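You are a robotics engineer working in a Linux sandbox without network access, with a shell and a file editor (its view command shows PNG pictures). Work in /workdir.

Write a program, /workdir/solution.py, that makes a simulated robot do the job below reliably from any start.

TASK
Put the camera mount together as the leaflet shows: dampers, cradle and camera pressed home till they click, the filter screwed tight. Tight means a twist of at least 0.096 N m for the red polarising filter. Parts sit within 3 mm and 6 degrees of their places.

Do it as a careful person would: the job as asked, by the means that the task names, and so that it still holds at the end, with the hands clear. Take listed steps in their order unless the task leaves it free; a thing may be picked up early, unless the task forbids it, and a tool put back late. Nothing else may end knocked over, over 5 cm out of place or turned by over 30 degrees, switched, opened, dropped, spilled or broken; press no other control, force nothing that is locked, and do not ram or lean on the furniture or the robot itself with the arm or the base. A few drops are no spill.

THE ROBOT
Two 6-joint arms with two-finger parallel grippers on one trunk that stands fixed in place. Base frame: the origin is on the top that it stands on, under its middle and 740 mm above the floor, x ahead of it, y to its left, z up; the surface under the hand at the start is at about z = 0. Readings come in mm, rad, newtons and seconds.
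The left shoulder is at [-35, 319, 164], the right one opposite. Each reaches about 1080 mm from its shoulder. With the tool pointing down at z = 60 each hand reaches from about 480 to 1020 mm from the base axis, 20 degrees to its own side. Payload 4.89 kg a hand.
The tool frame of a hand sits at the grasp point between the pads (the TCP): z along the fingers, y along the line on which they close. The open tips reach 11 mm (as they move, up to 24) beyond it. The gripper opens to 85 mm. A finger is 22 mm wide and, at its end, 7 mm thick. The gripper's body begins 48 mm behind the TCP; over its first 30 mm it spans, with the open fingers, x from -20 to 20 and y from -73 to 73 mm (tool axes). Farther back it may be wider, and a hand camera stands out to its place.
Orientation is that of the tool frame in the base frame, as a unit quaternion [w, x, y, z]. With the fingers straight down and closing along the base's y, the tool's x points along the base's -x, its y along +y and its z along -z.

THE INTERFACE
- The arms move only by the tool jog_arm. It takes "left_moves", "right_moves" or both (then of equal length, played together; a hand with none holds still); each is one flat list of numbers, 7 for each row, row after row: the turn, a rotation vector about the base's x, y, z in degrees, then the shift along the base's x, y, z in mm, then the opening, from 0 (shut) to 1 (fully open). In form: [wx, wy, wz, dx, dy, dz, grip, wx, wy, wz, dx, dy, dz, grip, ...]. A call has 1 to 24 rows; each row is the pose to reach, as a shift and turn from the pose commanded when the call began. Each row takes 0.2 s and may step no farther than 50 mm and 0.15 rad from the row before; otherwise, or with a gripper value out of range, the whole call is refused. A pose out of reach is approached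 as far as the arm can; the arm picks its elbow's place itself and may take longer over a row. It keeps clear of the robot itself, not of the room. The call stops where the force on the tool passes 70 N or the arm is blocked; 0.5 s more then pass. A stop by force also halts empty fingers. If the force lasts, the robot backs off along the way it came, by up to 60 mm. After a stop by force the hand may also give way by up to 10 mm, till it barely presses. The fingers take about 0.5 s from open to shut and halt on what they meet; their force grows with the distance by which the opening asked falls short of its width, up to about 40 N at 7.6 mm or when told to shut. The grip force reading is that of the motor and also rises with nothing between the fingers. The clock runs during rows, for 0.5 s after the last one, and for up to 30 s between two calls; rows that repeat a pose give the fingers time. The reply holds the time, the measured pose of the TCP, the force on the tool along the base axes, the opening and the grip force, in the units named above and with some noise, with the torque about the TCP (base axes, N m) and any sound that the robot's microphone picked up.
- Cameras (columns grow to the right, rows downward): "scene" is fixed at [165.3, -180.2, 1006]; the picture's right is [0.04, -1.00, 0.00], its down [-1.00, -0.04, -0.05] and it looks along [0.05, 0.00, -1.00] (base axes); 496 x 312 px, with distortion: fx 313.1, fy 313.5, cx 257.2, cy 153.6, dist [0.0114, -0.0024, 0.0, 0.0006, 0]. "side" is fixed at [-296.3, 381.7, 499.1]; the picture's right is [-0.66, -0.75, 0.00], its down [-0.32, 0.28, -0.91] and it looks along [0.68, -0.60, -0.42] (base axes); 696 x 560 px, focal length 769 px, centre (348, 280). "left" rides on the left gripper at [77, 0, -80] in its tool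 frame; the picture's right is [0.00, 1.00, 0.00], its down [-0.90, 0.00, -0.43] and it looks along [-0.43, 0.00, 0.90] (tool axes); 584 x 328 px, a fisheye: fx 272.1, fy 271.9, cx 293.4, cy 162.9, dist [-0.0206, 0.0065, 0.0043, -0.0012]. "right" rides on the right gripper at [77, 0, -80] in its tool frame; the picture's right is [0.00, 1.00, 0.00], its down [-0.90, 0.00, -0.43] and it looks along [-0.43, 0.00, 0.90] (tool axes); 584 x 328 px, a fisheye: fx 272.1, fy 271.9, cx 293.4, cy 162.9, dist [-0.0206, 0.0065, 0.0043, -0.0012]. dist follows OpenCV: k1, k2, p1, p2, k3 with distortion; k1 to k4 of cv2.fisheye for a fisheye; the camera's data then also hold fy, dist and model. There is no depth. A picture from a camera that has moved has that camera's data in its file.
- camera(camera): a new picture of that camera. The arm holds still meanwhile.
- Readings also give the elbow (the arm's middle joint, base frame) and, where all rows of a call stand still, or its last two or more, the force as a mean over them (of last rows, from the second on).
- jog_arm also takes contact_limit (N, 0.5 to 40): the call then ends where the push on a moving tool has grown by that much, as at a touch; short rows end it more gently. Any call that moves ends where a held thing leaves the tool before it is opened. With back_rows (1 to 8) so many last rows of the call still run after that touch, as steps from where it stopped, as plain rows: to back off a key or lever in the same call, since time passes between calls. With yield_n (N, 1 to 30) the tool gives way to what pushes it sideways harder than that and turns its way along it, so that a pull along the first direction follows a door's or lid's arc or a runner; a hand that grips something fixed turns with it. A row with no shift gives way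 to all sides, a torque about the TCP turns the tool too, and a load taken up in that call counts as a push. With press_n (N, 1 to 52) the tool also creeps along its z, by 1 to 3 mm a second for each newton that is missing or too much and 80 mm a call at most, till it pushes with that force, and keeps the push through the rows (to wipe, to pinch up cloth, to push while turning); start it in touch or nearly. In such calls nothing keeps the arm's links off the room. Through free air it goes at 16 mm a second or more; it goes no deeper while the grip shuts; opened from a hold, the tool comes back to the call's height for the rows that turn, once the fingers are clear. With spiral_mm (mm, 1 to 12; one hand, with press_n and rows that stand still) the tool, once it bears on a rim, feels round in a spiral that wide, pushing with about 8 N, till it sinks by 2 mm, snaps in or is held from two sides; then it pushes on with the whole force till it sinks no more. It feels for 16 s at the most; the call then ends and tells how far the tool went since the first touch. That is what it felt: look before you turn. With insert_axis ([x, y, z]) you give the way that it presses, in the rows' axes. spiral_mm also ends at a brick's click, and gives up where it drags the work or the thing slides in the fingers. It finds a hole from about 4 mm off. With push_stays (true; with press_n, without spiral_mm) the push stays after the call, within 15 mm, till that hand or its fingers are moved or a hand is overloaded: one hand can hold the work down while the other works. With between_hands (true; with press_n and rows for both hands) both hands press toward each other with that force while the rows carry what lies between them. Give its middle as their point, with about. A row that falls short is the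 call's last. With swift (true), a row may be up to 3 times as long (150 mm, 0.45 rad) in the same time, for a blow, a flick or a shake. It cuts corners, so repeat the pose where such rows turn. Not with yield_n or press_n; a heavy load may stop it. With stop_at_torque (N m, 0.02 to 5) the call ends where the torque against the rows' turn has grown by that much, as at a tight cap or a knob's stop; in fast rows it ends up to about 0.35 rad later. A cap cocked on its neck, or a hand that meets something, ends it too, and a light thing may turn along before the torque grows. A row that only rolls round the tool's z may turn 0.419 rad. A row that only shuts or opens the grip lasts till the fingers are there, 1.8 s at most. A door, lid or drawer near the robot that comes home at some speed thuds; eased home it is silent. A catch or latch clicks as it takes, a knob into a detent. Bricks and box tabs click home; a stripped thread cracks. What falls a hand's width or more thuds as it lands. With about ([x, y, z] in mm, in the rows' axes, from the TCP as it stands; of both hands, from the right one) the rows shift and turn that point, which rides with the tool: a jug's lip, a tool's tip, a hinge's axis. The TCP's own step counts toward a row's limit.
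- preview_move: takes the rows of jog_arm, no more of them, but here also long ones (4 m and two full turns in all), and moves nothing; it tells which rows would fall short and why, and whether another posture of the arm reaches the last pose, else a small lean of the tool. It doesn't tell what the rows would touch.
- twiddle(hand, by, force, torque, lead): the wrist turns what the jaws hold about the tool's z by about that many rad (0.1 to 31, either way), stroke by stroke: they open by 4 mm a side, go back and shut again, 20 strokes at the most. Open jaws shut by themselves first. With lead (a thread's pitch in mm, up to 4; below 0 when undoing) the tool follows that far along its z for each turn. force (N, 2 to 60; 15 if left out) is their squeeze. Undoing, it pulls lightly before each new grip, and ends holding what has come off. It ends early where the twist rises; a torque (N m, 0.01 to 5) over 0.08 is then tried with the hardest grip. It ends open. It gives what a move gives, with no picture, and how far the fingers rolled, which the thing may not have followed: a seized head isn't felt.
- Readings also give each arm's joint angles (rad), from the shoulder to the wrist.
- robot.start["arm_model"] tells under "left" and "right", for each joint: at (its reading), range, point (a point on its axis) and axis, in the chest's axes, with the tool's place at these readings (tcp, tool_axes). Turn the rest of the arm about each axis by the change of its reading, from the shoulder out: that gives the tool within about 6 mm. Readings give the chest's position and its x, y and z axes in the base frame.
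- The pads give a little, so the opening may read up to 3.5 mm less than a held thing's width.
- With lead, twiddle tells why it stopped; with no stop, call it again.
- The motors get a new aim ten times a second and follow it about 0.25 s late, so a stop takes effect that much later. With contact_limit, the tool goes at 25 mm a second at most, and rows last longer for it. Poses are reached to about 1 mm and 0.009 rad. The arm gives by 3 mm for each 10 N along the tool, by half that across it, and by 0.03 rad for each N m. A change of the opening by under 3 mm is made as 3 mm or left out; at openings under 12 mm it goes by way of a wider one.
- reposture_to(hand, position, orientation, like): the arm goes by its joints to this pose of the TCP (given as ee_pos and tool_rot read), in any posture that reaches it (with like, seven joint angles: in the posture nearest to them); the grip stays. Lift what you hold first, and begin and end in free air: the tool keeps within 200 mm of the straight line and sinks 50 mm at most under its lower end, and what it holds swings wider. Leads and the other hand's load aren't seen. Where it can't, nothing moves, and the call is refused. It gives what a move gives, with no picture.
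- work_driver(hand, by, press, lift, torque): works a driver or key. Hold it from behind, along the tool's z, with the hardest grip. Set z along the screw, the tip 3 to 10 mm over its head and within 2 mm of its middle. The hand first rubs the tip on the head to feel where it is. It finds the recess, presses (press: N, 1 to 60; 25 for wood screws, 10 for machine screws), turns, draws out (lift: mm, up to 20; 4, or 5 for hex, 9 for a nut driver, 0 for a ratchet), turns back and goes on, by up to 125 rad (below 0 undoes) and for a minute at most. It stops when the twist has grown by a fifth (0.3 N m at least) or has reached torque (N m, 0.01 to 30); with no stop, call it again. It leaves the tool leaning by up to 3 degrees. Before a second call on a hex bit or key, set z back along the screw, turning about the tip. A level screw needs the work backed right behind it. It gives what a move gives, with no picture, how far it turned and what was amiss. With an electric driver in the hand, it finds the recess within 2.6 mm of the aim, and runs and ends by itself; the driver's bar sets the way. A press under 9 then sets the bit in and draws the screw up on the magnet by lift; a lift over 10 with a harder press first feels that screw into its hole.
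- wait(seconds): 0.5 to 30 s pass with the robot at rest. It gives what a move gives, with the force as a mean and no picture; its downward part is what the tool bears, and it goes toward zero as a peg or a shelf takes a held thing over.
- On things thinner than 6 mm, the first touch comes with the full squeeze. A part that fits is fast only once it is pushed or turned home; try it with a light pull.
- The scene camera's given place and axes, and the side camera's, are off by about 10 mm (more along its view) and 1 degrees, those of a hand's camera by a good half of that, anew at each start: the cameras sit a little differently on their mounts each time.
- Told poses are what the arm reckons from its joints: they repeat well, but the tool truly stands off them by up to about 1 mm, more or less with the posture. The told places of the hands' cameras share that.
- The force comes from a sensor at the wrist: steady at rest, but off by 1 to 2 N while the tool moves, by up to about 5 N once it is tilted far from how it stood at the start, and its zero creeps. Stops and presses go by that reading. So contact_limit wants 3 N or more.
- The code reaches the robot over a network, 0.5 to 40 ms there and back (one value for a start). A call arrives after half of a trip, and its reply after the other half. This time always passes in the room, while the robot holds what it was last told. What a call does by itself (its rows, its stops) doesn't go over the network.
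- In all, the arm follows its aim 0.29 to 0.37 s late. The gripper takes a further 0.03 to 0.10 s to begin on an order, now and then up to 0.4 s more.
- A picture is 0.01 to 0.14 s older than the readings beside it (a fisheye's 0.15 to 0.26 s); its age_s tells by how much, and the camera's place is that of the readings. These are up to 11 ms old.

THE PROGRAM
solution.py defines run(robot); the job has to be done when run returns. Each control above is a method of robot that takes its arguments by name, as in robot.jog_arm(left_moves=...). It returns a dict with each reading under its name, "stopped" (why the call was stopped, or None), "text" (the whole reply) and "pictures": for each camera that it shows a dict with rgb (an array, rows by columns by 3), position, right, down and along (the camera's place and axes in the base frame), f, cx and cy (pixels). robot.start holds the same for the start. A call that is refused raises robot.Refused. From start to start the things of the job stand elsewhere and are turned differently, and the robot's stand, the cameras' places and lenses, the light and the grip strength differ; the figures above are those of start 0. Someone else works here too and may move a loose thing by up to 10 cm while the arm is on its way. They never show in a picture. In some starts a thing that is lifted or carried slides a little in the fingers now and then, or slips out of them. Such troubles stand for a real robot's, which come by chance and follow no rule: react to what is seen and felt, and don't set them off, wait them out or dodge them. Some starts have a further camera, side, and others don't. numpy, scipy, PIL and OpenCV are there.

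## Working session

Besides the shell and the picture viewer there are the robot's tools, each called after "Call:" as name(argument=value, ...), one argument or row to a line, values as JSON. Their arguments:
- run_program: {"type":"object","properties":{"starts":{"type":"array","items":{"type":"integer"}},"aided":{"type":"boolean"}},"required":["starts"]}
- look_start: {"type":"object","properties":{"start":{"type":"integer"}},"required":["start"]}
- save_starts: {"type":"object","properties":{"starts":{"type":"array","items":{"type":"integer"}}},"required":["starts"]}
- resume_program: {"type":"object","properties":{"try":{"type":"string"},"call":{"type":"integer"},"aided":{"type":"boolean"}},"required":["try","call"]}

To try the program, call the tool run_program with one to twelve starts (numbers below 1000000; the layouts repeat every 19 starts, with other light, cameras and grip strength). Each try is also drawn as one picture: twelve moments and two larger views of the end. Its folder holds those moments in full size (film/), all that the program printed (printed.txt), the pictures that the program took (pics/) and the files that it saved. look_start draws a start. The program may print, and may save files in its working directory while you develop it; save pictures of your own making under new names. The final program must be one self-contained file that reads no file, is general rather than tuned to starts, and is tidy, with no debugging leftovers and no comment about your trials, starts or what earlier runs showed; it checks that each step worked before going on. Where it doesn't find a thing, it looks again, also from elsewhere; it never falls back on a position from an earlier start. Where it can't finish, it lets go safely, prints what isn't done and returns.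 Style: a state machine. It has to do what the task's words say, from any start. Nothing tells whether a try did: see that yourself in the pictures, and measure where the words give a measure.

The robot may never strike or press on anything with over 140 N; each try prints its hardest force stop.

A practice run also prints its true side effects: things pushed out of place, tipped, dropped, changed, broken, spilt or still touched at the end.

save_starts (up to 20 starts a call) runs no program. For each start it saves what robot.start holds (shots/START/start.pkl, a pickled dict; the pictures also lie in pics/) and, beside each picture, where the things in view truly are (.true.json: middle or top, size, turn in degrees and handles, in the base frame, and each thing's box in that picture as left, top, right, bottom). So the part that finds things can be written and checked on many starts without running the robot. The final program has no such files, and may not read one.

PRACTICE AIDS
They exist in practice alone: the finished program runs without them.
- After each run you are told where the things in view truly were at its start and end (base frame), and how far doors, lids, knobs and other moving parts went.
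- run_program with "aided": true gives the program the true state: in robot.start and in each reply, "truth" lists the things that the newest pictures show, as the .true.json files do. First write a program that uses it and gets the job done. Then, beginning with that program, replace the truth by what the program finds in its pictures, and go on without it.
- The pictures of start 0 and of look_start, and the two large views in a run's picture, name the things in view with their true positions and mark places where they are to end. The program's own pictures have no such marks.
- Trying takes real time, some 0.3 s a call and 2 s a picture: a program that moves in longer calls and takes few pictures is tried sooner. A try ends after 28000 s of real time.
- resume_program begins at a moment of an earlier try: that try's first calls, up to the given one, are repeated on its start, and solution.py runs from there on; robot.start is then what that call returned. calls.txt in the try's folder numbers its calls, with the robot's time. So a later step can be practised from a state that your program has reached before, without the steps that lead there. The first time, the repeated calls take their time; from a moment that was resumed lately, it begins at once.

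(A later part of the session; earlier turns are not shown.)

View /workdir/v/a.png

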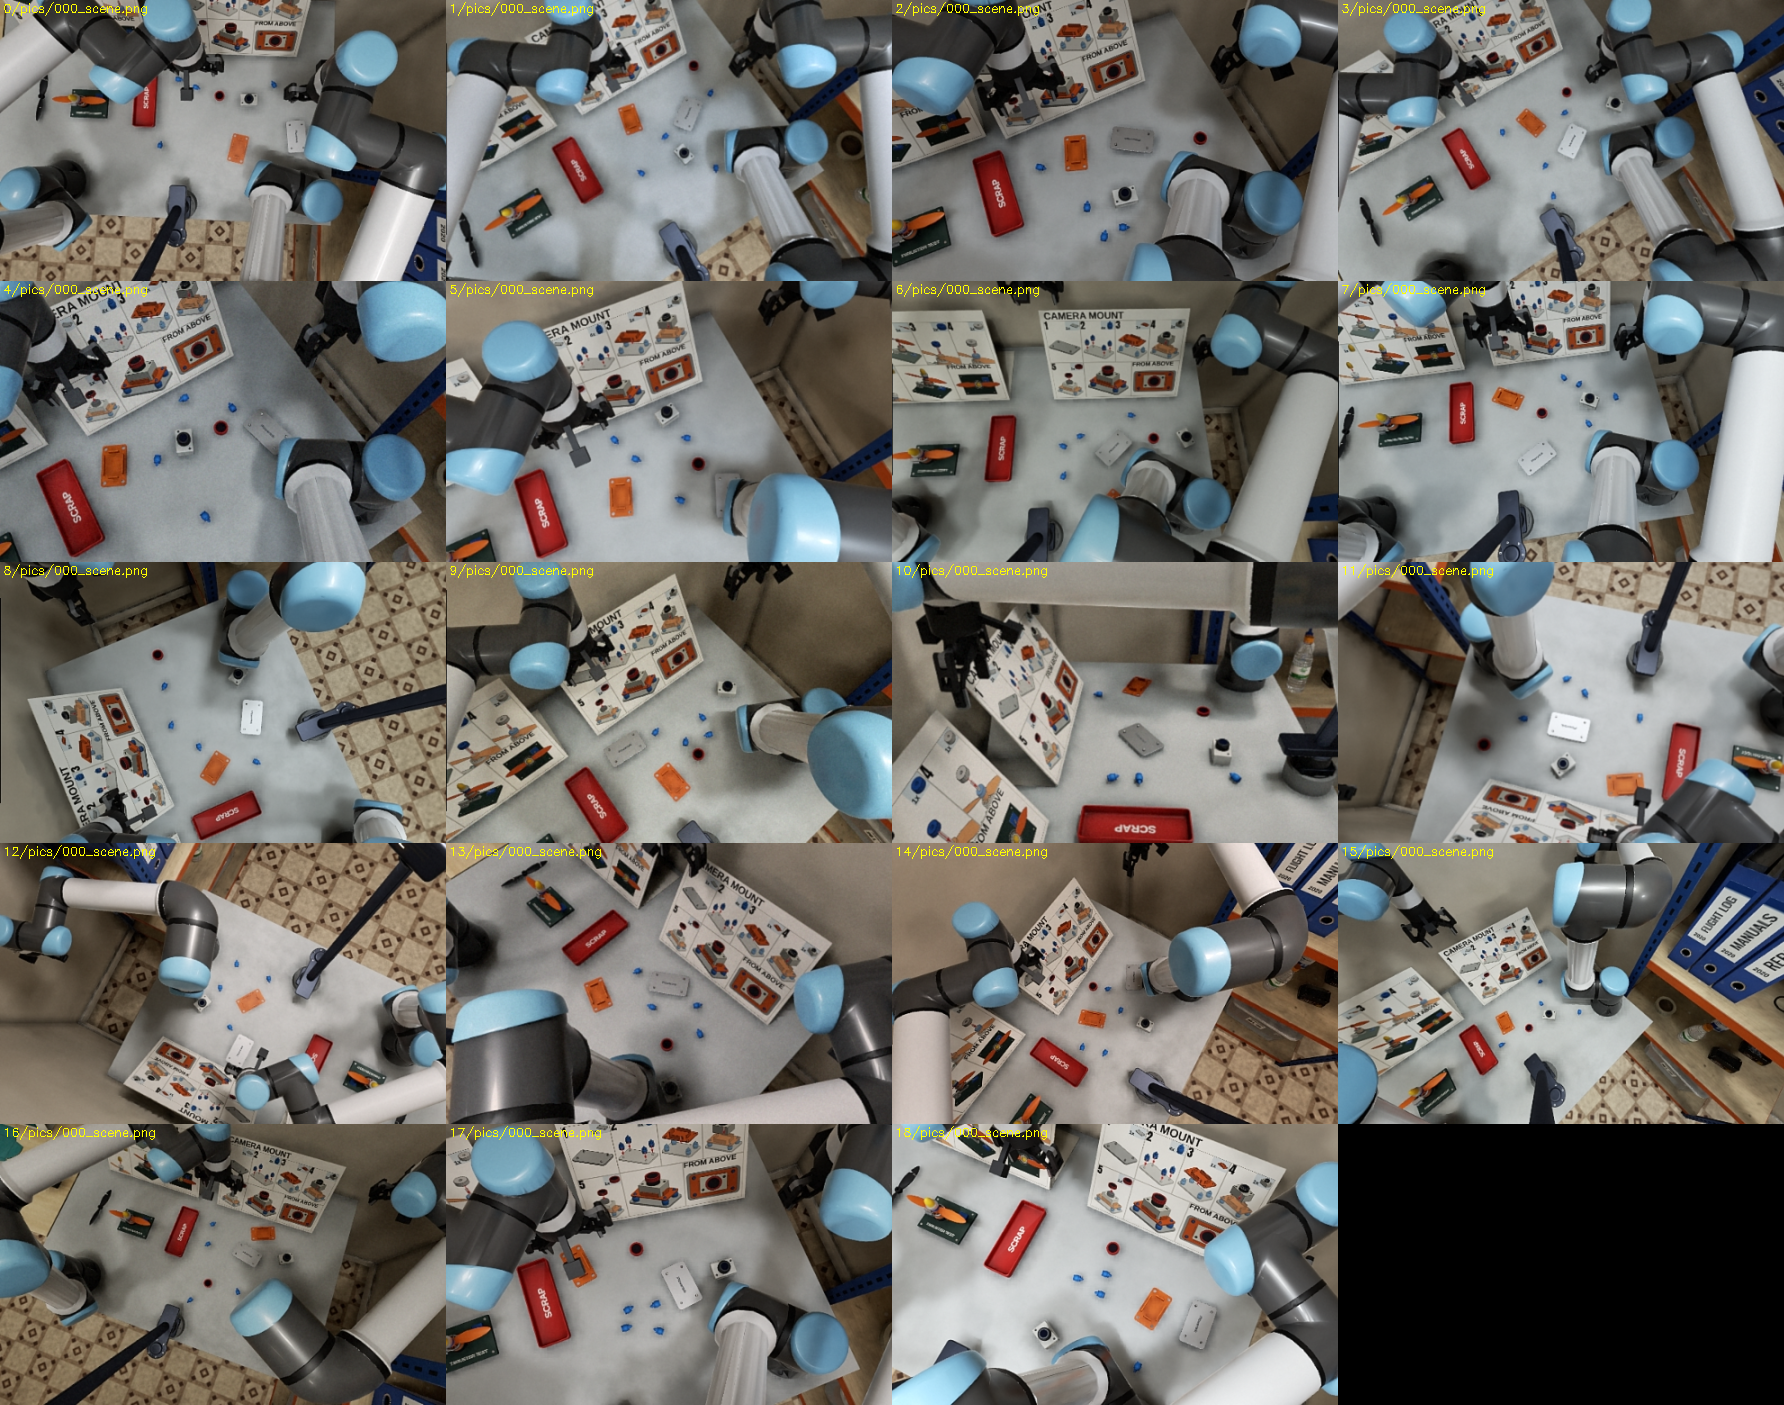

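View /workdir/v/b.png

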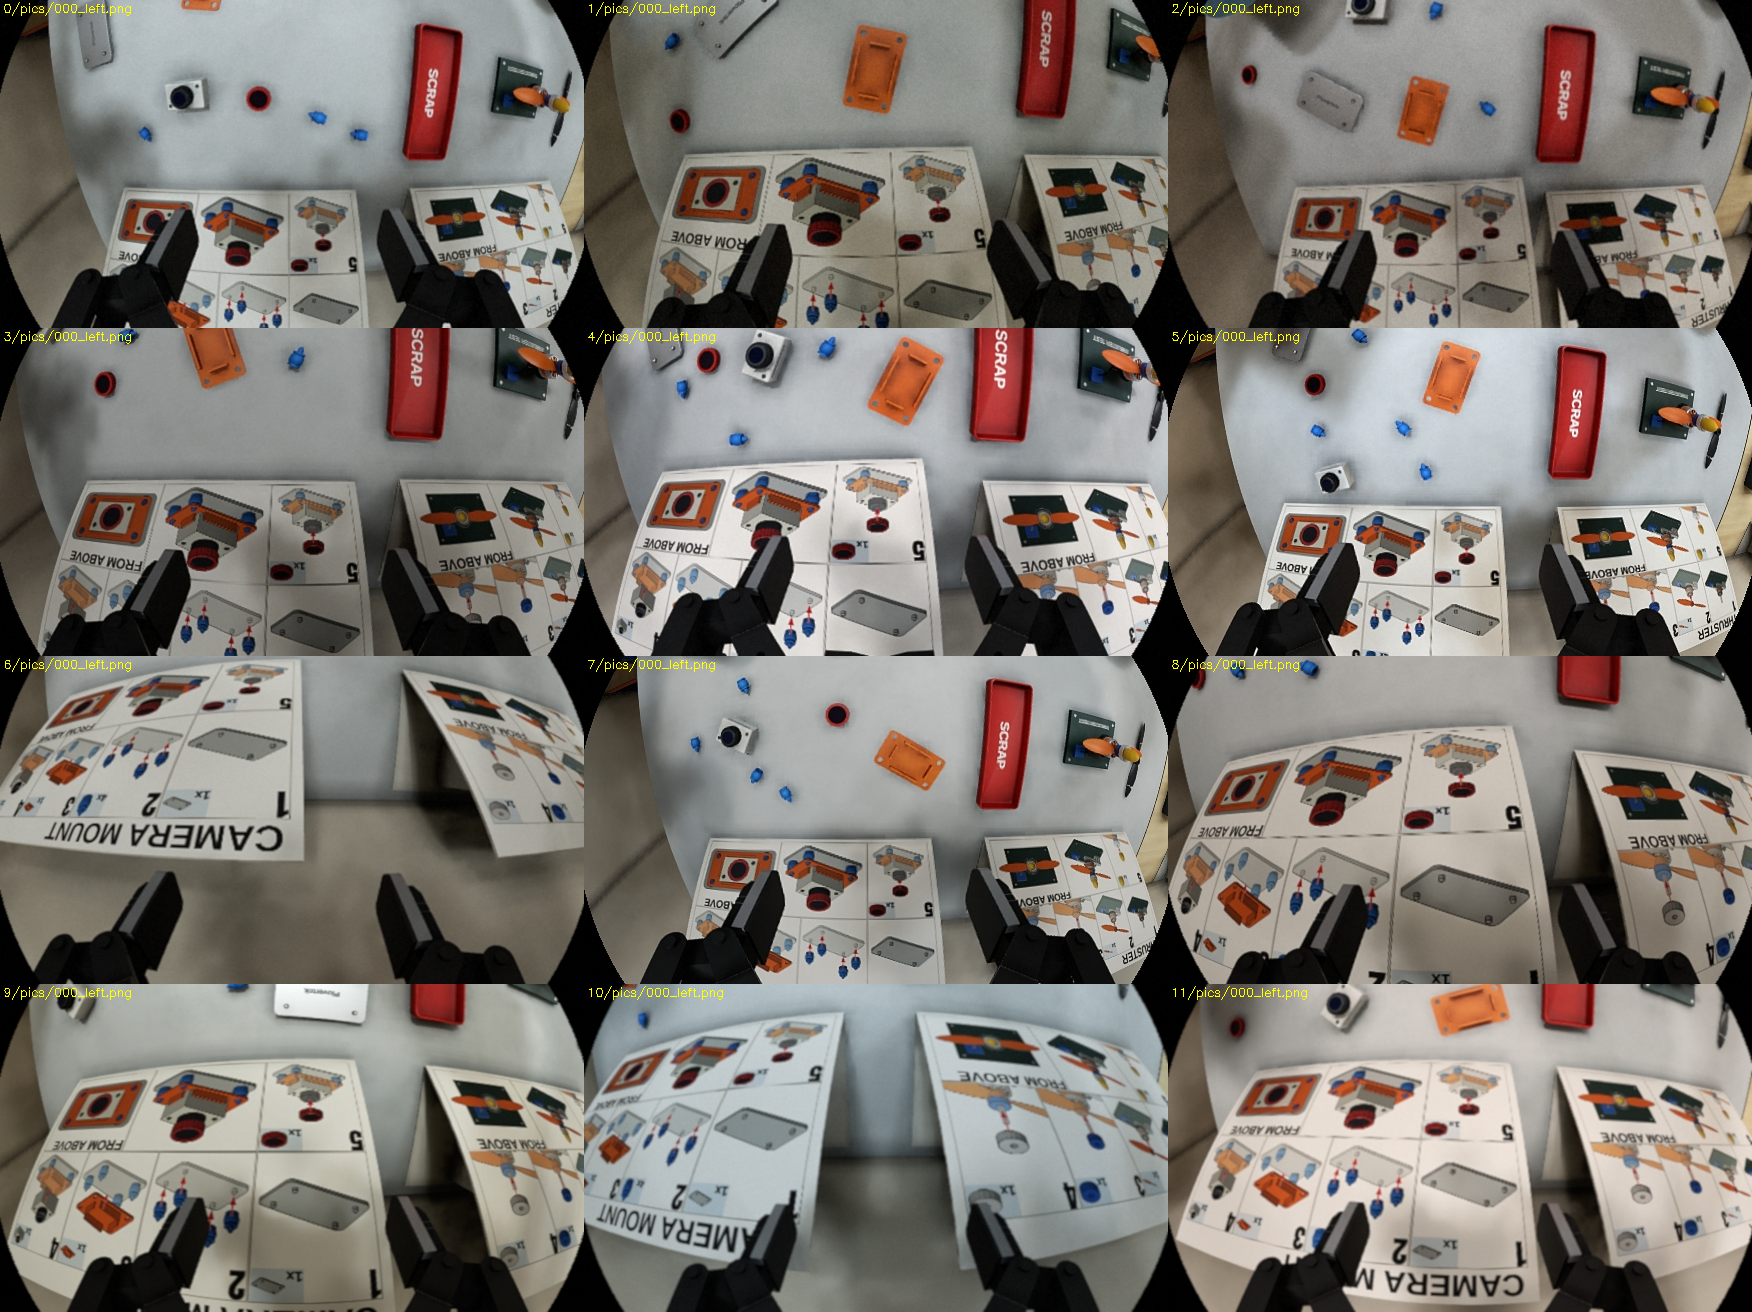

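```bash
cd /workdir; cat > tools/explib.py <<'E'
import numpy as np, cv2, json, pickle
from scipy.spatial.transform import Rotation as Rot
def q2R(q): return Rot.from_quat([q[1],q[2],q[3],q[0]]).as_matrix()
def Rz(a): return Rot.from_euler('z',a,degrees=True).as_matrix()
def Ry(a): return Rot.from_euler('y',a,degrees=True).as_matrix()
def Rx(a): return Rot.from_euler('x',a,degrees=True).as_matrix()
DOWN=np.diag([-1.,1,-1])
class X:
    def __init__(s,robot):
        s.r=robot; s.last=robot.start; s.grip={'left':1.,'right':1.}; s.n=0
    def pose(s,h='left'): return np.array(s.last[h+'_ee_pos']),q2R(s.last[h+'_tool_rot'])
    def go(s,p,R=None,g=None,h='left',step=40,hold=0,**kw):
        p0,R0=s.pose(h); p=np.array(p,float)
        if R is None: R=R0
        if g is not None: s.grip[h]=g
        w=Rot.from_matrix(R@R0.T).as_rotvec(); d=p-p0
        n=int(max(1,np.ceil(np.linalg.norm(d)/step),np.ceil(np.linalg.norm(w)/0.14)))
        if n+hold>24:
            s.go(p0+d/2,Rot.from_rotvec(w/2).as_matrix()@R0,g,h,step); return s.go(p,R,g,h,step,hold,**kw)
        rows=[]
        for k in list(range(1,n+1))+[n]*hold: rows+=list(np.degrees(w)*k/n)+list(d*k/n)+[s.grip[h]]
        s.last=s.r.jog_arm(**{h+'_moves':[float(x) for x in rows]},**kw)
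        return s.last
    def show(s,tag='',h='left'):
        l=s.last; print(tag,l['t'],l[h+'_ee_pos'],l[h+'_tool_rot'],'F',l[h+'_contact_force'],'M',l[h+'_moment'],'gap',l[h+'_finger_gap'],l[h+'_grip_force'],l['stopped'])
    def pic(s,name,c='left'):
        r=s.r.camera(camera=c); p=r['pictures'][c]
        cv2.imwrite(name+'.png',p['rgb'][...,::-1]); pickle.dump((p,{k:v for k,v in s.last.items() if k!='pictures'},r.get('truth')),open(name+'.pkl','wb'))
        return r
E
cat tools/explib.py > solution.py; cat >> solution.py <<'E'
def run(robot):
    x=X(robot)
    print(robot.start['truth'])
    x.go([380,-170,300],DOWN)
    print(x.last['text']); print(x.last.keys(), x.last['pictures'].keys())
    # leaflet
    R=Ry(-30)@DOWN
    for i,y in enumerate((-50,-170,-290)):
        x.go([470,y,190],R); x.show(); r=x.pic(f'leaf{i}')
    print(r['text'], r.keys())
    x.go([400,-170,190],Ry(-30)@DOWN); x.pic('leaf3')
    x.go([400,-170,150],DOWN)
    for n,p,z in (('damper',(411,-29),35),('filter',(384,-111),35),('cam',(371,-215),70),('plate',(251,-387),50),('cradle',(200,-185),50)):
        x.go([p[0],p[1],120],DOWN)
        x.go([p[0]+45,p[1],z],DOWN); x.show(n); x.pic(n+'0')
        x.go([p[0],p[1],z],DOWN); x.pic(n+'1')
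        x.go([p[0],p[1],120],DOWN)
E
```

```text
(no output)
```

Call:
run_program(
  starts=[0],
  aided=true,
)

```text
start 0: the program ran to its end; ended at 31 s after 40 calls; force stops 0; side effects: none; picture: runs/002_start0/film.png
truly, at the start (base frame, mm): mount plate middle [251.0, -387.0, 8.0], turned -174.0 degrees; blue rubber damper middle [438.0, 35.0, 8.0], turned 82.0 degrees; blue rubber damper middle [411.0, -29.0, 8.0], turned 68.0 degrees; blue rubber damper middle [434.0, -301.0, 8.0], turned -149.0 degrees; blue rubber damper middle [203.0, 89.0, 8.0], turned 166.0 degrees; orange camera cradle middle [200.0, -185.0, 7.0], turned 169.0 degrees; white survey camera middle [371.0, -215.0, 23.0], turned -87.0 degrees; red polarising filter middle [384.0, -111.0, 6.0], turned -37.0 degrees; camera mount leaflet middle [632.0, -170.0, 133.0], turned -90.0 degrees; scrap tray middle [368.0, 150.0, 12.0], turned 0.0 degrees
truly, at the end (base frame, mm): mount plate middle [251.0, -387.0, 8.0], turned -174.0 degrees; blue rubber damper middle [438.0, 35.0, 8.0], turned 82.0 degrees; blue rubber damper middle [411.0, -29.0, 8.0], turned 68.0 degrees; blue rubber damper middle [434.0, -301.0, 8.0], turned -149.0 degrees; blue rubber damper middle [203.0, 89.0, 8.0], turned 166.0 degrees; orange camera cradle middle [200.0, -185.0, 7.0], turned 169.0 degrees; white survey camera middle [371.0, -215.0, 23.0], turned -87.0 degrees; red polarising filter middle [384.0, -111.0, 6.0], turned -37.0 degrees; scrap tray middle [368.0, 150.0, 12.0], turned 0.0 degrees; camera mount leaflet middle [632.0, -170.0, 133.0], turned -90.0 degrees
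ame': 'camera mount leaflet', 'centre': [632.0, -170.0, 133.0], 'size': [420.0, 193.0, 265.0], 'yaw': -90.0, 'tilt': 0, 'foot_top_z': [0.0, 265.0]}, {'name': 'scrap tray', 'centre': [368.0, 150.0, 12.0], 'size': [210.0, 75.0, 24.0], 'yaw': 0.0, 'tilt': 0, 'foot_top_z': [0.0, 24.0]}]
t: 1.3
left_ee_pos: [379.9, -170.0, 299.2]
left_tool_rot: [-0.001, -0.002, 1.0, 0.002]
left_contact_force: [0.5, -0.6, 0.3]
left_moment: [0.05, 0.06, 0.0]
left_finger_gap: 85.1
left_grip_force: 0.1
left_joint angles: [0.873, 0.403, 0.0, 1.201, 1.602, 1.573, 0.878]
left_elbow: [162.1, 288.2, 554.9]
right_ee_pos: [316.6, -353.5, 328.1]
right_tool_rot: [0.001, 0.0, 1.0, 0.0]
right_contact_force: [0.0, 0.1, -0.5]
right_moment: [-0.01, 0.0, 0.0]
right_finger_gap: 85.1
right_grip_force: 0.1
right_joint angles: [-0.276, -0.651, 0.0, 2.047, 1.398, 1.571, -0.278]
right_elbow: [-186.0, -343.1, 501.8]
left joints allow a turn about the tool's z of: [3.84, -2.094]
chest position: [0.1, 0.2, 163.9]
chest axes: [[1.0, -0.0001, 0.0], [0.0001, 1.0, 0.0], [0.0, 0.0, 1.0]]
dict_keys(['stopped', 'text', 't', 'left_ee_pos', 'left_tool_rot', 'left_contact_force', 'left_moment', 'left_finger_gap', 'left_grip_force', 'left_joint angles', 'left_elbow', 'right_ee_pos', 'right_tool_rot', 'right_contact_force', 'right_moment', 'right_finger_gap', 'right_grip_force', 'right_joint angles', 'right_elbow', "left joints allow a turn about the tool's z of", 'chest position', 'chest axes', 'truth', 'pictures']) dict_keys([])
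 2.9 [469.9, -49.8, 190.9] [0.258, 0.003, 0.966, -0.003] F [1.7, -1.0, 1.3] M [0.14, 0.27, 0.1] gap 85.1 0.1 None
 4.4 [470.4, -170.9, 189.9] [0.258, -0.001, 0.966, 0.002] F [1.2, -1.3, 1.1] M [0.16, 0.23, 0.11] gap 85.1 0.0 None
 5.4 [469.7, -242.4, 189.5] [0.26, 0.001, 0.966, 0.001] F [1.0, -1.1, 1.5] M [0.15, 0.24, 0.08] gap 85.1 0.0 None
taken dict_keys(['stopped', 'text', 'taken', 'truth', 'pictures'])
damper 10.8 [456.9, -29.1, 35.8] [-0.001, -0.002, 1.0, 0.001] F [-0.1, 0.2, 0.4] M [-0.05, -0.02, 0.01] gap 85.1 0.1 None
filter 15.8 [429.6, -110.5, 35.3] [-0.001, 0.003, 1.0, 0.001] F [-0.1, 0.4, 0.4] M [-0.07, 0.0, 0.02] gap 85.1 0.2 None
cam 20.4 [416.0, -214.7, 70.1] [0.003, -0.002, 1.0, 0.0] F [0.7, 0.3, 0.7] M [-0.04, 0.09, 0.02] gap 85.1 0.1 None
plate 24.4 [351.1, -243.4, 120.2] [0.002, 0.0, 1.0, 0.0] F [0.5, 0.7, -0.2] M [-0.07, 0.07, 0.01] gap 85.1 0.2 None
cradle 28.4 [244.8, -184.9, 49.6] [-0.002, -0.001, 1.0, -0.001] F [-0.5, 0.0, 0.5] M [0.0, -0.08, 0.0] gap 85.1 0.1 None
```

```bash
cd /workdir; ls -R runs/002_start0 | head -80; cat runs/002_start0/calls.txt | cut -c1-200 | head -20; ls
```

```text
runs/002_start0:
calls.txt
cam0.pkl
cam0.png
cam1.pkl
cam1.png
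cradle0.pkl
cradle0.png
cradle1.pkl
cradle1.png
damper0.pkl
damper0.png
damper1.pkl
damper1.png
film
film.png
filter0.pkl
filter0.png
filter1.pkl
filter1.png
leaf0.pkl
leaf0.png
leaf1.pkl
leaf1.png
leaf2.pkl
leaf2.png
leaf3.pkl
leaf3.png
pics
plate0.pkl
plate0.png
plate1.pkl
plate1.png
printed.txt
solution.py

runs/002_start0/film:
00_0s.png
01_5s.png
02_5s.png
03_11s.png
04_11s.png
05_17s.png
06_17s.png
07_23s.png
08_23s.png
09_28s.png
10_28s.png
11_31s.png

runs/002_start0/pics:
000_left.json
000_left.png
000_right.json
000_right.png
000_scene.json
000_scene.png
000_side.json
000_side.png
003_left.json
003_left.png
005_left.json
005_left.png
008_left.json
008_left.png
010_left.json
010_left.png
015_left.json
015_left.png
017_left.json
017_left.png
021_left.json
021_left.png
024_left.json
024_left.png
028_left.json
028_left.png
030_left.json
030_left.png
035_left.json
1 1.3 s jog_arm
2 2.9 s jog_arm
3 2.9 s camera
4 4.4 s jog_arm
5 4.4 s camera
6 5.4 s jog_arm
7 5.5 s camera
8 6.7 s jog_arm
9 6.7 s camera
10 8.2 s jog_arm
11 9.6 s jog_arm
12 10.8 s jog_arm
13 10.9 s camera
14 11.9 s jog_arm
15 11.9 s camera
16 13.2 s jog_arm
17 14.4 s jog_arm
18 15.8 s jog_arm
19 15.8 s camera
20 16.8 s jog_arm
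pics
runs
shots
solution.py
start0
tools
v
```

View /workdir/runs/002_start0/film.png

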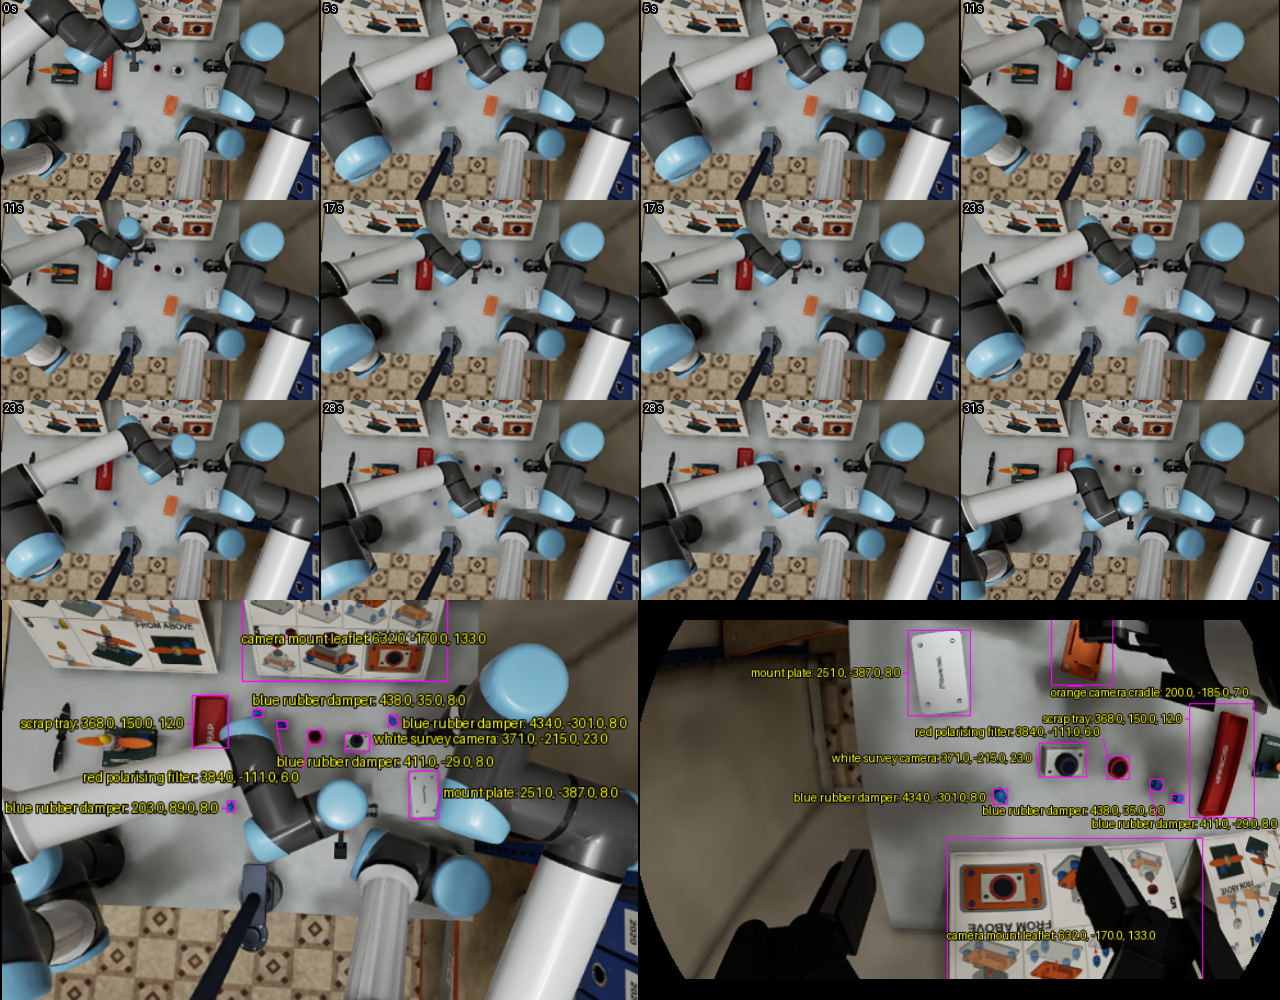

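```bash
cd /workdir; python3 - <<'E'
import cv2,numpy as np
d='runs/002_start0/'
ims=[cv2.resize(cv2.imread(d+f'leaf{i}.png')[::-1,::-1],None,fx=1.6,fy=1.6,interpolation=cv2.INTER_CUBIC) for i in range(4)]
cv2.imwrite('v/a.png',np.vstack([np.hstack(ims[:2]),np.hstack(ims[2:])]))
ims=[cv2.resize(cv2.imread(d+f'{n}{i}.png')[:,130:450],None,fx=1.5,fy=1.5,interpolation=cv2.INTER_CUBIC) for i in range(2) for n in ('damper','filter','cam','cradle')]
cv2.imwrite('v/b.png',np.vstack([np.hstack(ims[:4]),np.hstack(ims[4:])]))
E
```

```text
(no output)
```

View /workdir/v/a.png

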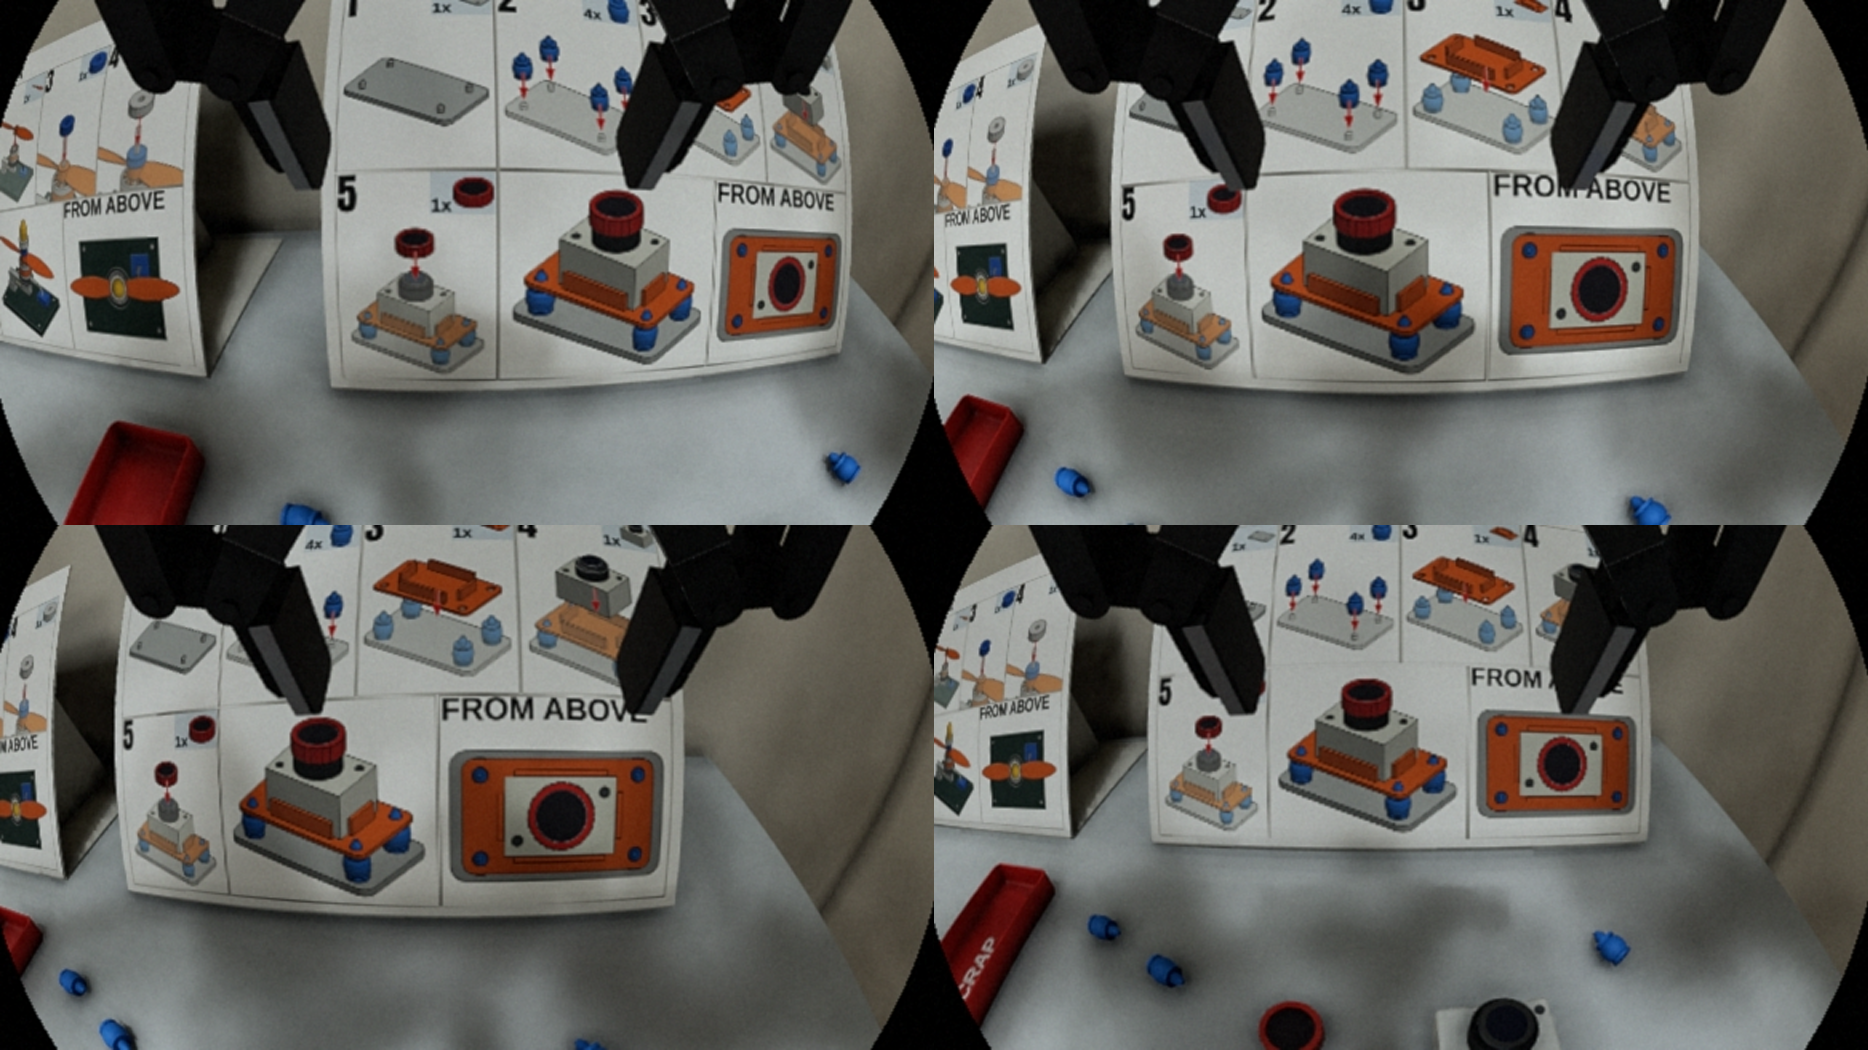

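View /workdir/v/b.png

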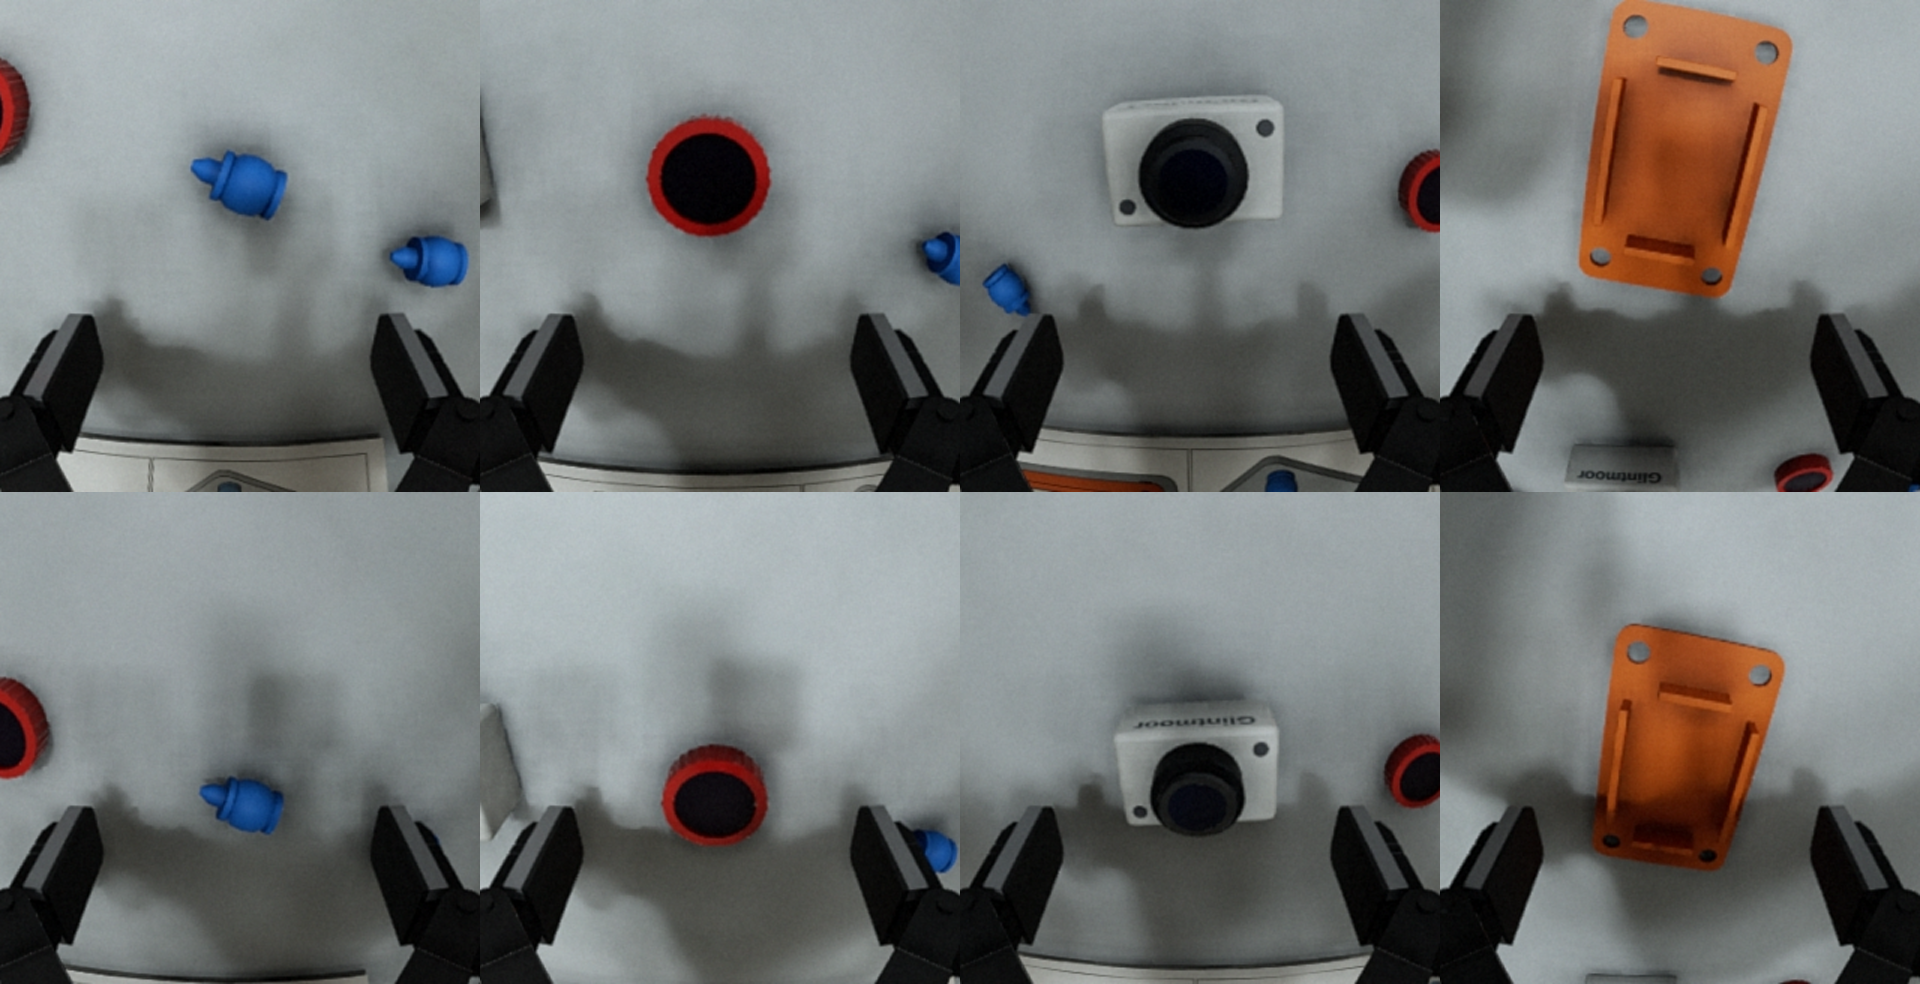

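```bash
cd /workdir; cat > tools/kin.py <<'E'
BASE=np.array([60.,420.,164.]); MIR=np.diag([1.,-1,1]); UP=np.array([0,0,1.])
def fk(h,q):
    th=-q[0]; u=np.array([np.cos(th),np.sin(th),0]); n=np.array([-np.sin(th),np.cos(th),0])
    d=lambda a: np.sin(a)*u+np.cos(a)*UP
    psi=q[1]+q[2]-q[3]; a=np.cos(psi)*u-np.sin(psi)*UP
    W=BASE+425*d(q[1])+392*d(q[1]+q[2])-134*n+100*a
    z=-d(psi)*np.sin(q[4])-n*np.cos(q[4])
    x=-a*np.cos(q[5])+np.cross(z,a)*np.sin(q[5])
    p=W+242*z
    if h=='right': p,x,z=MIR@p,MIR@x,MIR@z
    return p,np.c_[x,np.cross(z,x),z]
def ik(h,p,R):
    p=np.array(p,float); x,z=R[:,0],R[:,2]
    if h=='right': p,x,z=MIR@p,MIR@x,MIR@z
    W=p-242*z-BASE; r=np.sqrt(W[0]**2+W[1]**2-134**2); th=np.arctan2(W[1],W[0])+np.arctan2(134,r)
    u=np.array([np.cos(th),np.sin(th),0]); n=np.array([-np.sin(th),np.cos(th),0])
    q4=np.arccos(-z@n); a=np.cross(z,n)/np.sin(q4); psi=np.arctan2(-a[2],a@u)
    rr,zz=r-100*a@u,W[2]-100*a[2]; c=(rr*rr+zz*zz-425**2-392**2)/(2*425*392)
    if abs(c)>1: return None
    q2=np.arccos(c); q1=np.arctan2(rr,zz)-np.arctan2(392*np.sin(q2),425+392*c)
    return np.array([-th,q1,q2,q1+q2-psi,q4,np.arctan2(x@np.cross(z,a),-x@a)])
def joints(r,h): return np.array(r[h+'_joint angles'])[[0,1,3,4,5,6]]
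def goq(s,q,h='left'):
    q0=joints(s.last,h); q=np.array(q,float)
    n=int(np.ceil(np.abs(q-q0).max()/0.05)); k=0
    while k<n:
        p0,R0=s.pose(h); rows=[]; 
        for j in range(k+1,min(n,k+24)+1):
            p,R=fk(h,q0+(q-q0)*j/n); rows+=list(Rot.from_matrix(R@R0.T).as_rotvec(degrees=True))+list(p-p0)+[s.grip[h]]
        s.last=s.r.jog_arm(**{h+'_moves':[float(x) for x in rows]}); k+=24
        if s.last['stopped']: print('STOP',s.last['stopped']); return
X.goq=goq
E
cat tools/explib.py tools/kin.py > tools/lib.py; python3 - <<'E'
import sys; sys.path.insert(0,'tools')
from lib import *
np.set_printoptions(precision=3,suppress=True)
for i in (0,3,6,10,12,15):
    s=pickle.load(open(f'shots/{i}/start.pkl','rb'))
    for h in('left','right'):
        p,R=fk(h,joints(s,h)); R0=q2R(s[h+'_tool_rot'])
        print(i,h,p-s[h+'_ee_pos'],Rot.from_matrix(R@R0.T).as_rotvec(),ik(h,s[h+'_ee_pos'],R0)-joints(s,h),joints(s,h), s['arm_model'][h]['point'][0])
        c=s['pictures'][h]; Rc=np.c_[c['right'],c['down'],c['along']]
        print('     cam',R0.T@(c['position']-s[h+'_ee_pos']),(R0.T@Rc)[:,2],c['f'],c['fy'],c['cx'],c['cy'],c['dist'],c['rgb'].shape)
import glob
for f in sorted(glob.glob('runs/002_start0/leaf*.pkl')):
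    c,s,t=pickle.load(open(f,'rb')); p,R=fk('left',joints(s,'left')); print(p-s['left_ee_pos'],Rot.from_matrix(R@q2R(s['left_tool_rot']).T).as_rotvec())
for q in ([1.9,-0.1,1.9,1.8,1.571,0],[1.9,-0.3,2.0,1.7,1.571,0],[1.9,-0.45,2.0,1.55,1.571,0]): print(fk('right',q)[0])
E
```

```text
0 left [ 0.053 -0.216  0.187] [-0.001  0.001 -0.001] [ 0.001 -0.     0.001  0.001  0.002  0.002] [0.754 0.187 1.485 1.672 1.569 0.757] [60.0, 420.0, 0.0]
     cam [ 76.301  -0.095 -80.2  ] [-0.428  0.001  0.904] 272.1 271.9 293.4 162.9 [-0.021  0.006  0.004 -0.001] (328, 584, 3)
0 right [ 0.37  -0.263  0.351] [ 0.001 -0.     0.   ] [ 0.002 -0.001  0.001  0.     0.001  0.002] [-0.278 -0.651  2.047  1.398  1.569 -0.278] [60.0, -420.0, 0.0]
     cam [ 76.24    0.1   -79.953] [-0.428  0.002  0.904] 272.1 271.9 293.4 162.9 [-0.021  0.006  0.004 -0.001] (328, 584, 3)
3 left [ 0.237 -0.425 -0.521] [-0.     0.001 -0.002] [-0.    -0.002  0.001 -0.     0.001  0.002] [0.579 0.232 1.534 1.766 1.573 0.579] [60.0, 420.0, 0.0]
     cam [ 76.94    0.414 -79.854] [-0.43   0.     0.903] 272.1 271.9 293.4 162.9 [-0.021  0.006  0.004 -0.001] (328, 584, 3)
3 right [ 0.053 -0.044  0.538] [-0.001 -0.002 -0.   ] [-0.     0.001  0.    -0.    -0.    -0.   ] [-0.314 -0.702  2.274  1.574  1.571 -0.316] [60.0, -420.0, 0.0]
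     cam [ 77.3     0.255 -79.8  ] [-0.431  0.001  0.902] 272.1 271.9 293.4 162.9 [-0.021  0.006  0.004 -0.001] (328, 584, 3)
6 left [-0.531 -0.533 -0.159] [ 0.    -0.    -0.002] [-0.001  0.    -0.001 -0.    -0.     0.001] [0.524 0.394 1.138 1.532 1.571 0.524] [60.0, 420.0, 0.0]
     cam [ 76.801  -0.546 -80.   ] [-0.43  -0.     0.903] 272.1 271.9 293.4 162.9 [-0.021  0.006  0.004 -0.001] (328, 584, 3)
6 right [-0.384  0.019 -0.228] [0.    0.001 0.002] [ 0.     0.    -0.001  0.001 -0.     0.002] [-0.56  -0.449  2.042  1.592  1.571 -0.562] [60.0, -420.0, 0.0]
     cam [ 76.6  -0.9 -79.9] [-0.429  0.001  0.903] 272.1 271.9 293.4 162.9 [-0.021  0.006  0.004 -0.001] (328, 584, 3)
10 left [-0.211 -0.009 -0.336] [ 0.001 -0.    -0.001] [-0.     0.    -0.001 -0.001 -0.001  0.001] [0.312 0.394 1.271 1.663 1.571 0.311] [60.0, 420.0, 0.0]
     cam [ 76.46    0.6   -80.047] [-0.43   0.     0.903] 272.1 271.9 293.4 162.9 [-0.021  0.006  0.004 -0.001] (328, 584, 3)
10 right [-0.312 -0.287 -0.192] [-0.  0. -0.] [ 0.     0.001 -0.001 -0.001 -0.     0.   ] [-0.113  0.19   1.588  1.778  1.571 -0.113] [60.0, -420.0, 0.0]
     cam [ 76.7   0.8 -79.9] [-0.43   0.001  0.903] 272.1 271.9 293.4 162.9 [-0.021  0.006  0.004 -0.001] (328, 584, 3)
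12 left [-0.09  -0.005 -0.134] [ 0.001  0.001 -0.002] [-0.    -0.     0.     0.001 -0.     0.002] [0.745 0.175 1.503 1.677 1.571 0.745] [60.0, 420.0, 0.0]
     cam [ 77.201  -0.246 -79.9  ] [-0.428 -0.001  0.904] 272.1 271.9 293.4 162.9 [-0.021  0.006  0.004 -0.001] (328, 584, 3)
12 right [-0.468 -0.079  0.41 ] [-0.     0.    -0.001] [ 0.001  0.001  0.     0.001 -0.    -0.   ] [-1.265 -0.124  1.909  1.785  1.571 -1.264] [60.0, -420.0, 0.0]
     cam [ 77.3  -0.2 -79.9] [-0.428 -0.001  0.904] 272.1 271.9 293.4 162.9 [-0.021  0.006  0.004 -0.001] (328, 584, 3)
15 left [ 0.21  -0.316  0.75 ] [-0.002 -0.001  0.   ] [ 0.     0.     0.001 -0.     0.001  0.   ] [0.501 0.368 1.164 1.532 1.569 0.499] [60.0, 420.0, 0.0]
     cam [ 77.46   -0.255 -80.145] [-0.431 -0.001  0.903] 272.1 271.9 293.4 162.9 [-0.021  0.006  0.004 -0.001] (328, 584, 3)
15 right [-0.003  0.279  0.359] [-0.  0. -0.] [-0.001  0.     0.     0.001 -0.    -0.001] [-0.775 -0.089  1.775  1.689  1.571 -0.777] [60.0, -420.0, 0.0]
     cam [ 77.441   0.096 -79.655] [-0.43  -0.     0.903] 272.1 271.9 293.4 162.9 [-0.021  0.006  0.004 -0.001] (328, 584, 3)
[ 0.249 -0.092  0.798] [-0.001 -0.001 -0.001]
[-0.314 -0.326  0.276] [-0.001  0.001 -0.001]
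[ 0.255 -0.208  1.044] [-0.004 -0.002  0.001]
[-0.009 -0.112  0.765] [-0.002 -0.001  0.   ]
[-208.785  -47.577  255.814]
[-184.156 -119.669  277.511]
[-166.025 -172.739  312.842]
```

```bash
cd /workdir; cat tools/lib.py > solution.py; cat >> solution.py <<'E'
def run(robot):
    x=X(robot)
    for i in range(4):
        x.last=robot.wait(seconds=0.5); x.show()
        c=robot.camera(camera='left')['pictures']['left']; print(c['position'],c['along'],c['right'])
    x.go([600,92,340],DOWN); x.go([350,250,340],DOWN)
    x.go([635,-350,400],DOWN,h='right')
    x.goq([-0.1,-0.5,2.0,1.5,1.571,-0.1],'right'); x.show('r','right')
    x.pic('r0','right')
    x.goq([-0.6,-0.5,2.0,2.4,1.571,0],'right'); x.pic('r1','right')
    x.goq([-0.6,-0.5,2.0,1.5,1.571,0],'right')
    x.goq([1.2,-0.5,2.0,1.5,1.571,0],'right'); x.show('r','right'); x.pic('r2','right')
    x.goq([2.0,-0.4,2.0,1.6,1.571,0],'right'); x.show('r','right'); x.pic('r3','right')
    x.pic('sc','scene'); x.pic('side','side')
    for i,(p,yaw,t) in enumerate([((350,-170,350),0,0),((350,-170,300),90,0),((300,-300,300),-90,-30),((300,-100,200),180,-45),((300,-100,200),135,-45),((400,-170,250),0,-40)]):
        x.goq(ik('left',p,Rz(yaw)@Ry(t)@DOWN)); x.show('v'); x.pic(f'room{i}')
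    x.go([361,-113,120],DOWN)
    x.go([406,-113,45],DOWN); x.pic('plate0')
    x.go([361,-113,45],DOWN); x.pic('plate1')
    x.go([361,-113,45],Ry(20)@DOWN); x.pic('plate2')
    x.go([361,-113,45],Ry(-25)@DOWN); x.pic('plate3')
    x.go([361,-113,100],DOWN)
    x.go([270,-100,100],DOWN)
    for g in (1,0.7,0.45,0.2,0):
        x.go([270,-100,40],DOWN,g=g,hold=4); x.show(); x.pic(f'f{int(g*100)}')
        x.go([270,-100,5],DOWN,contact_limit=4,step=4); x.show('touch'); print(x.last['text'][:200])
        x.last=robot.wait(seconds=0.5); x.show()
E
```

```text
(no output)
```

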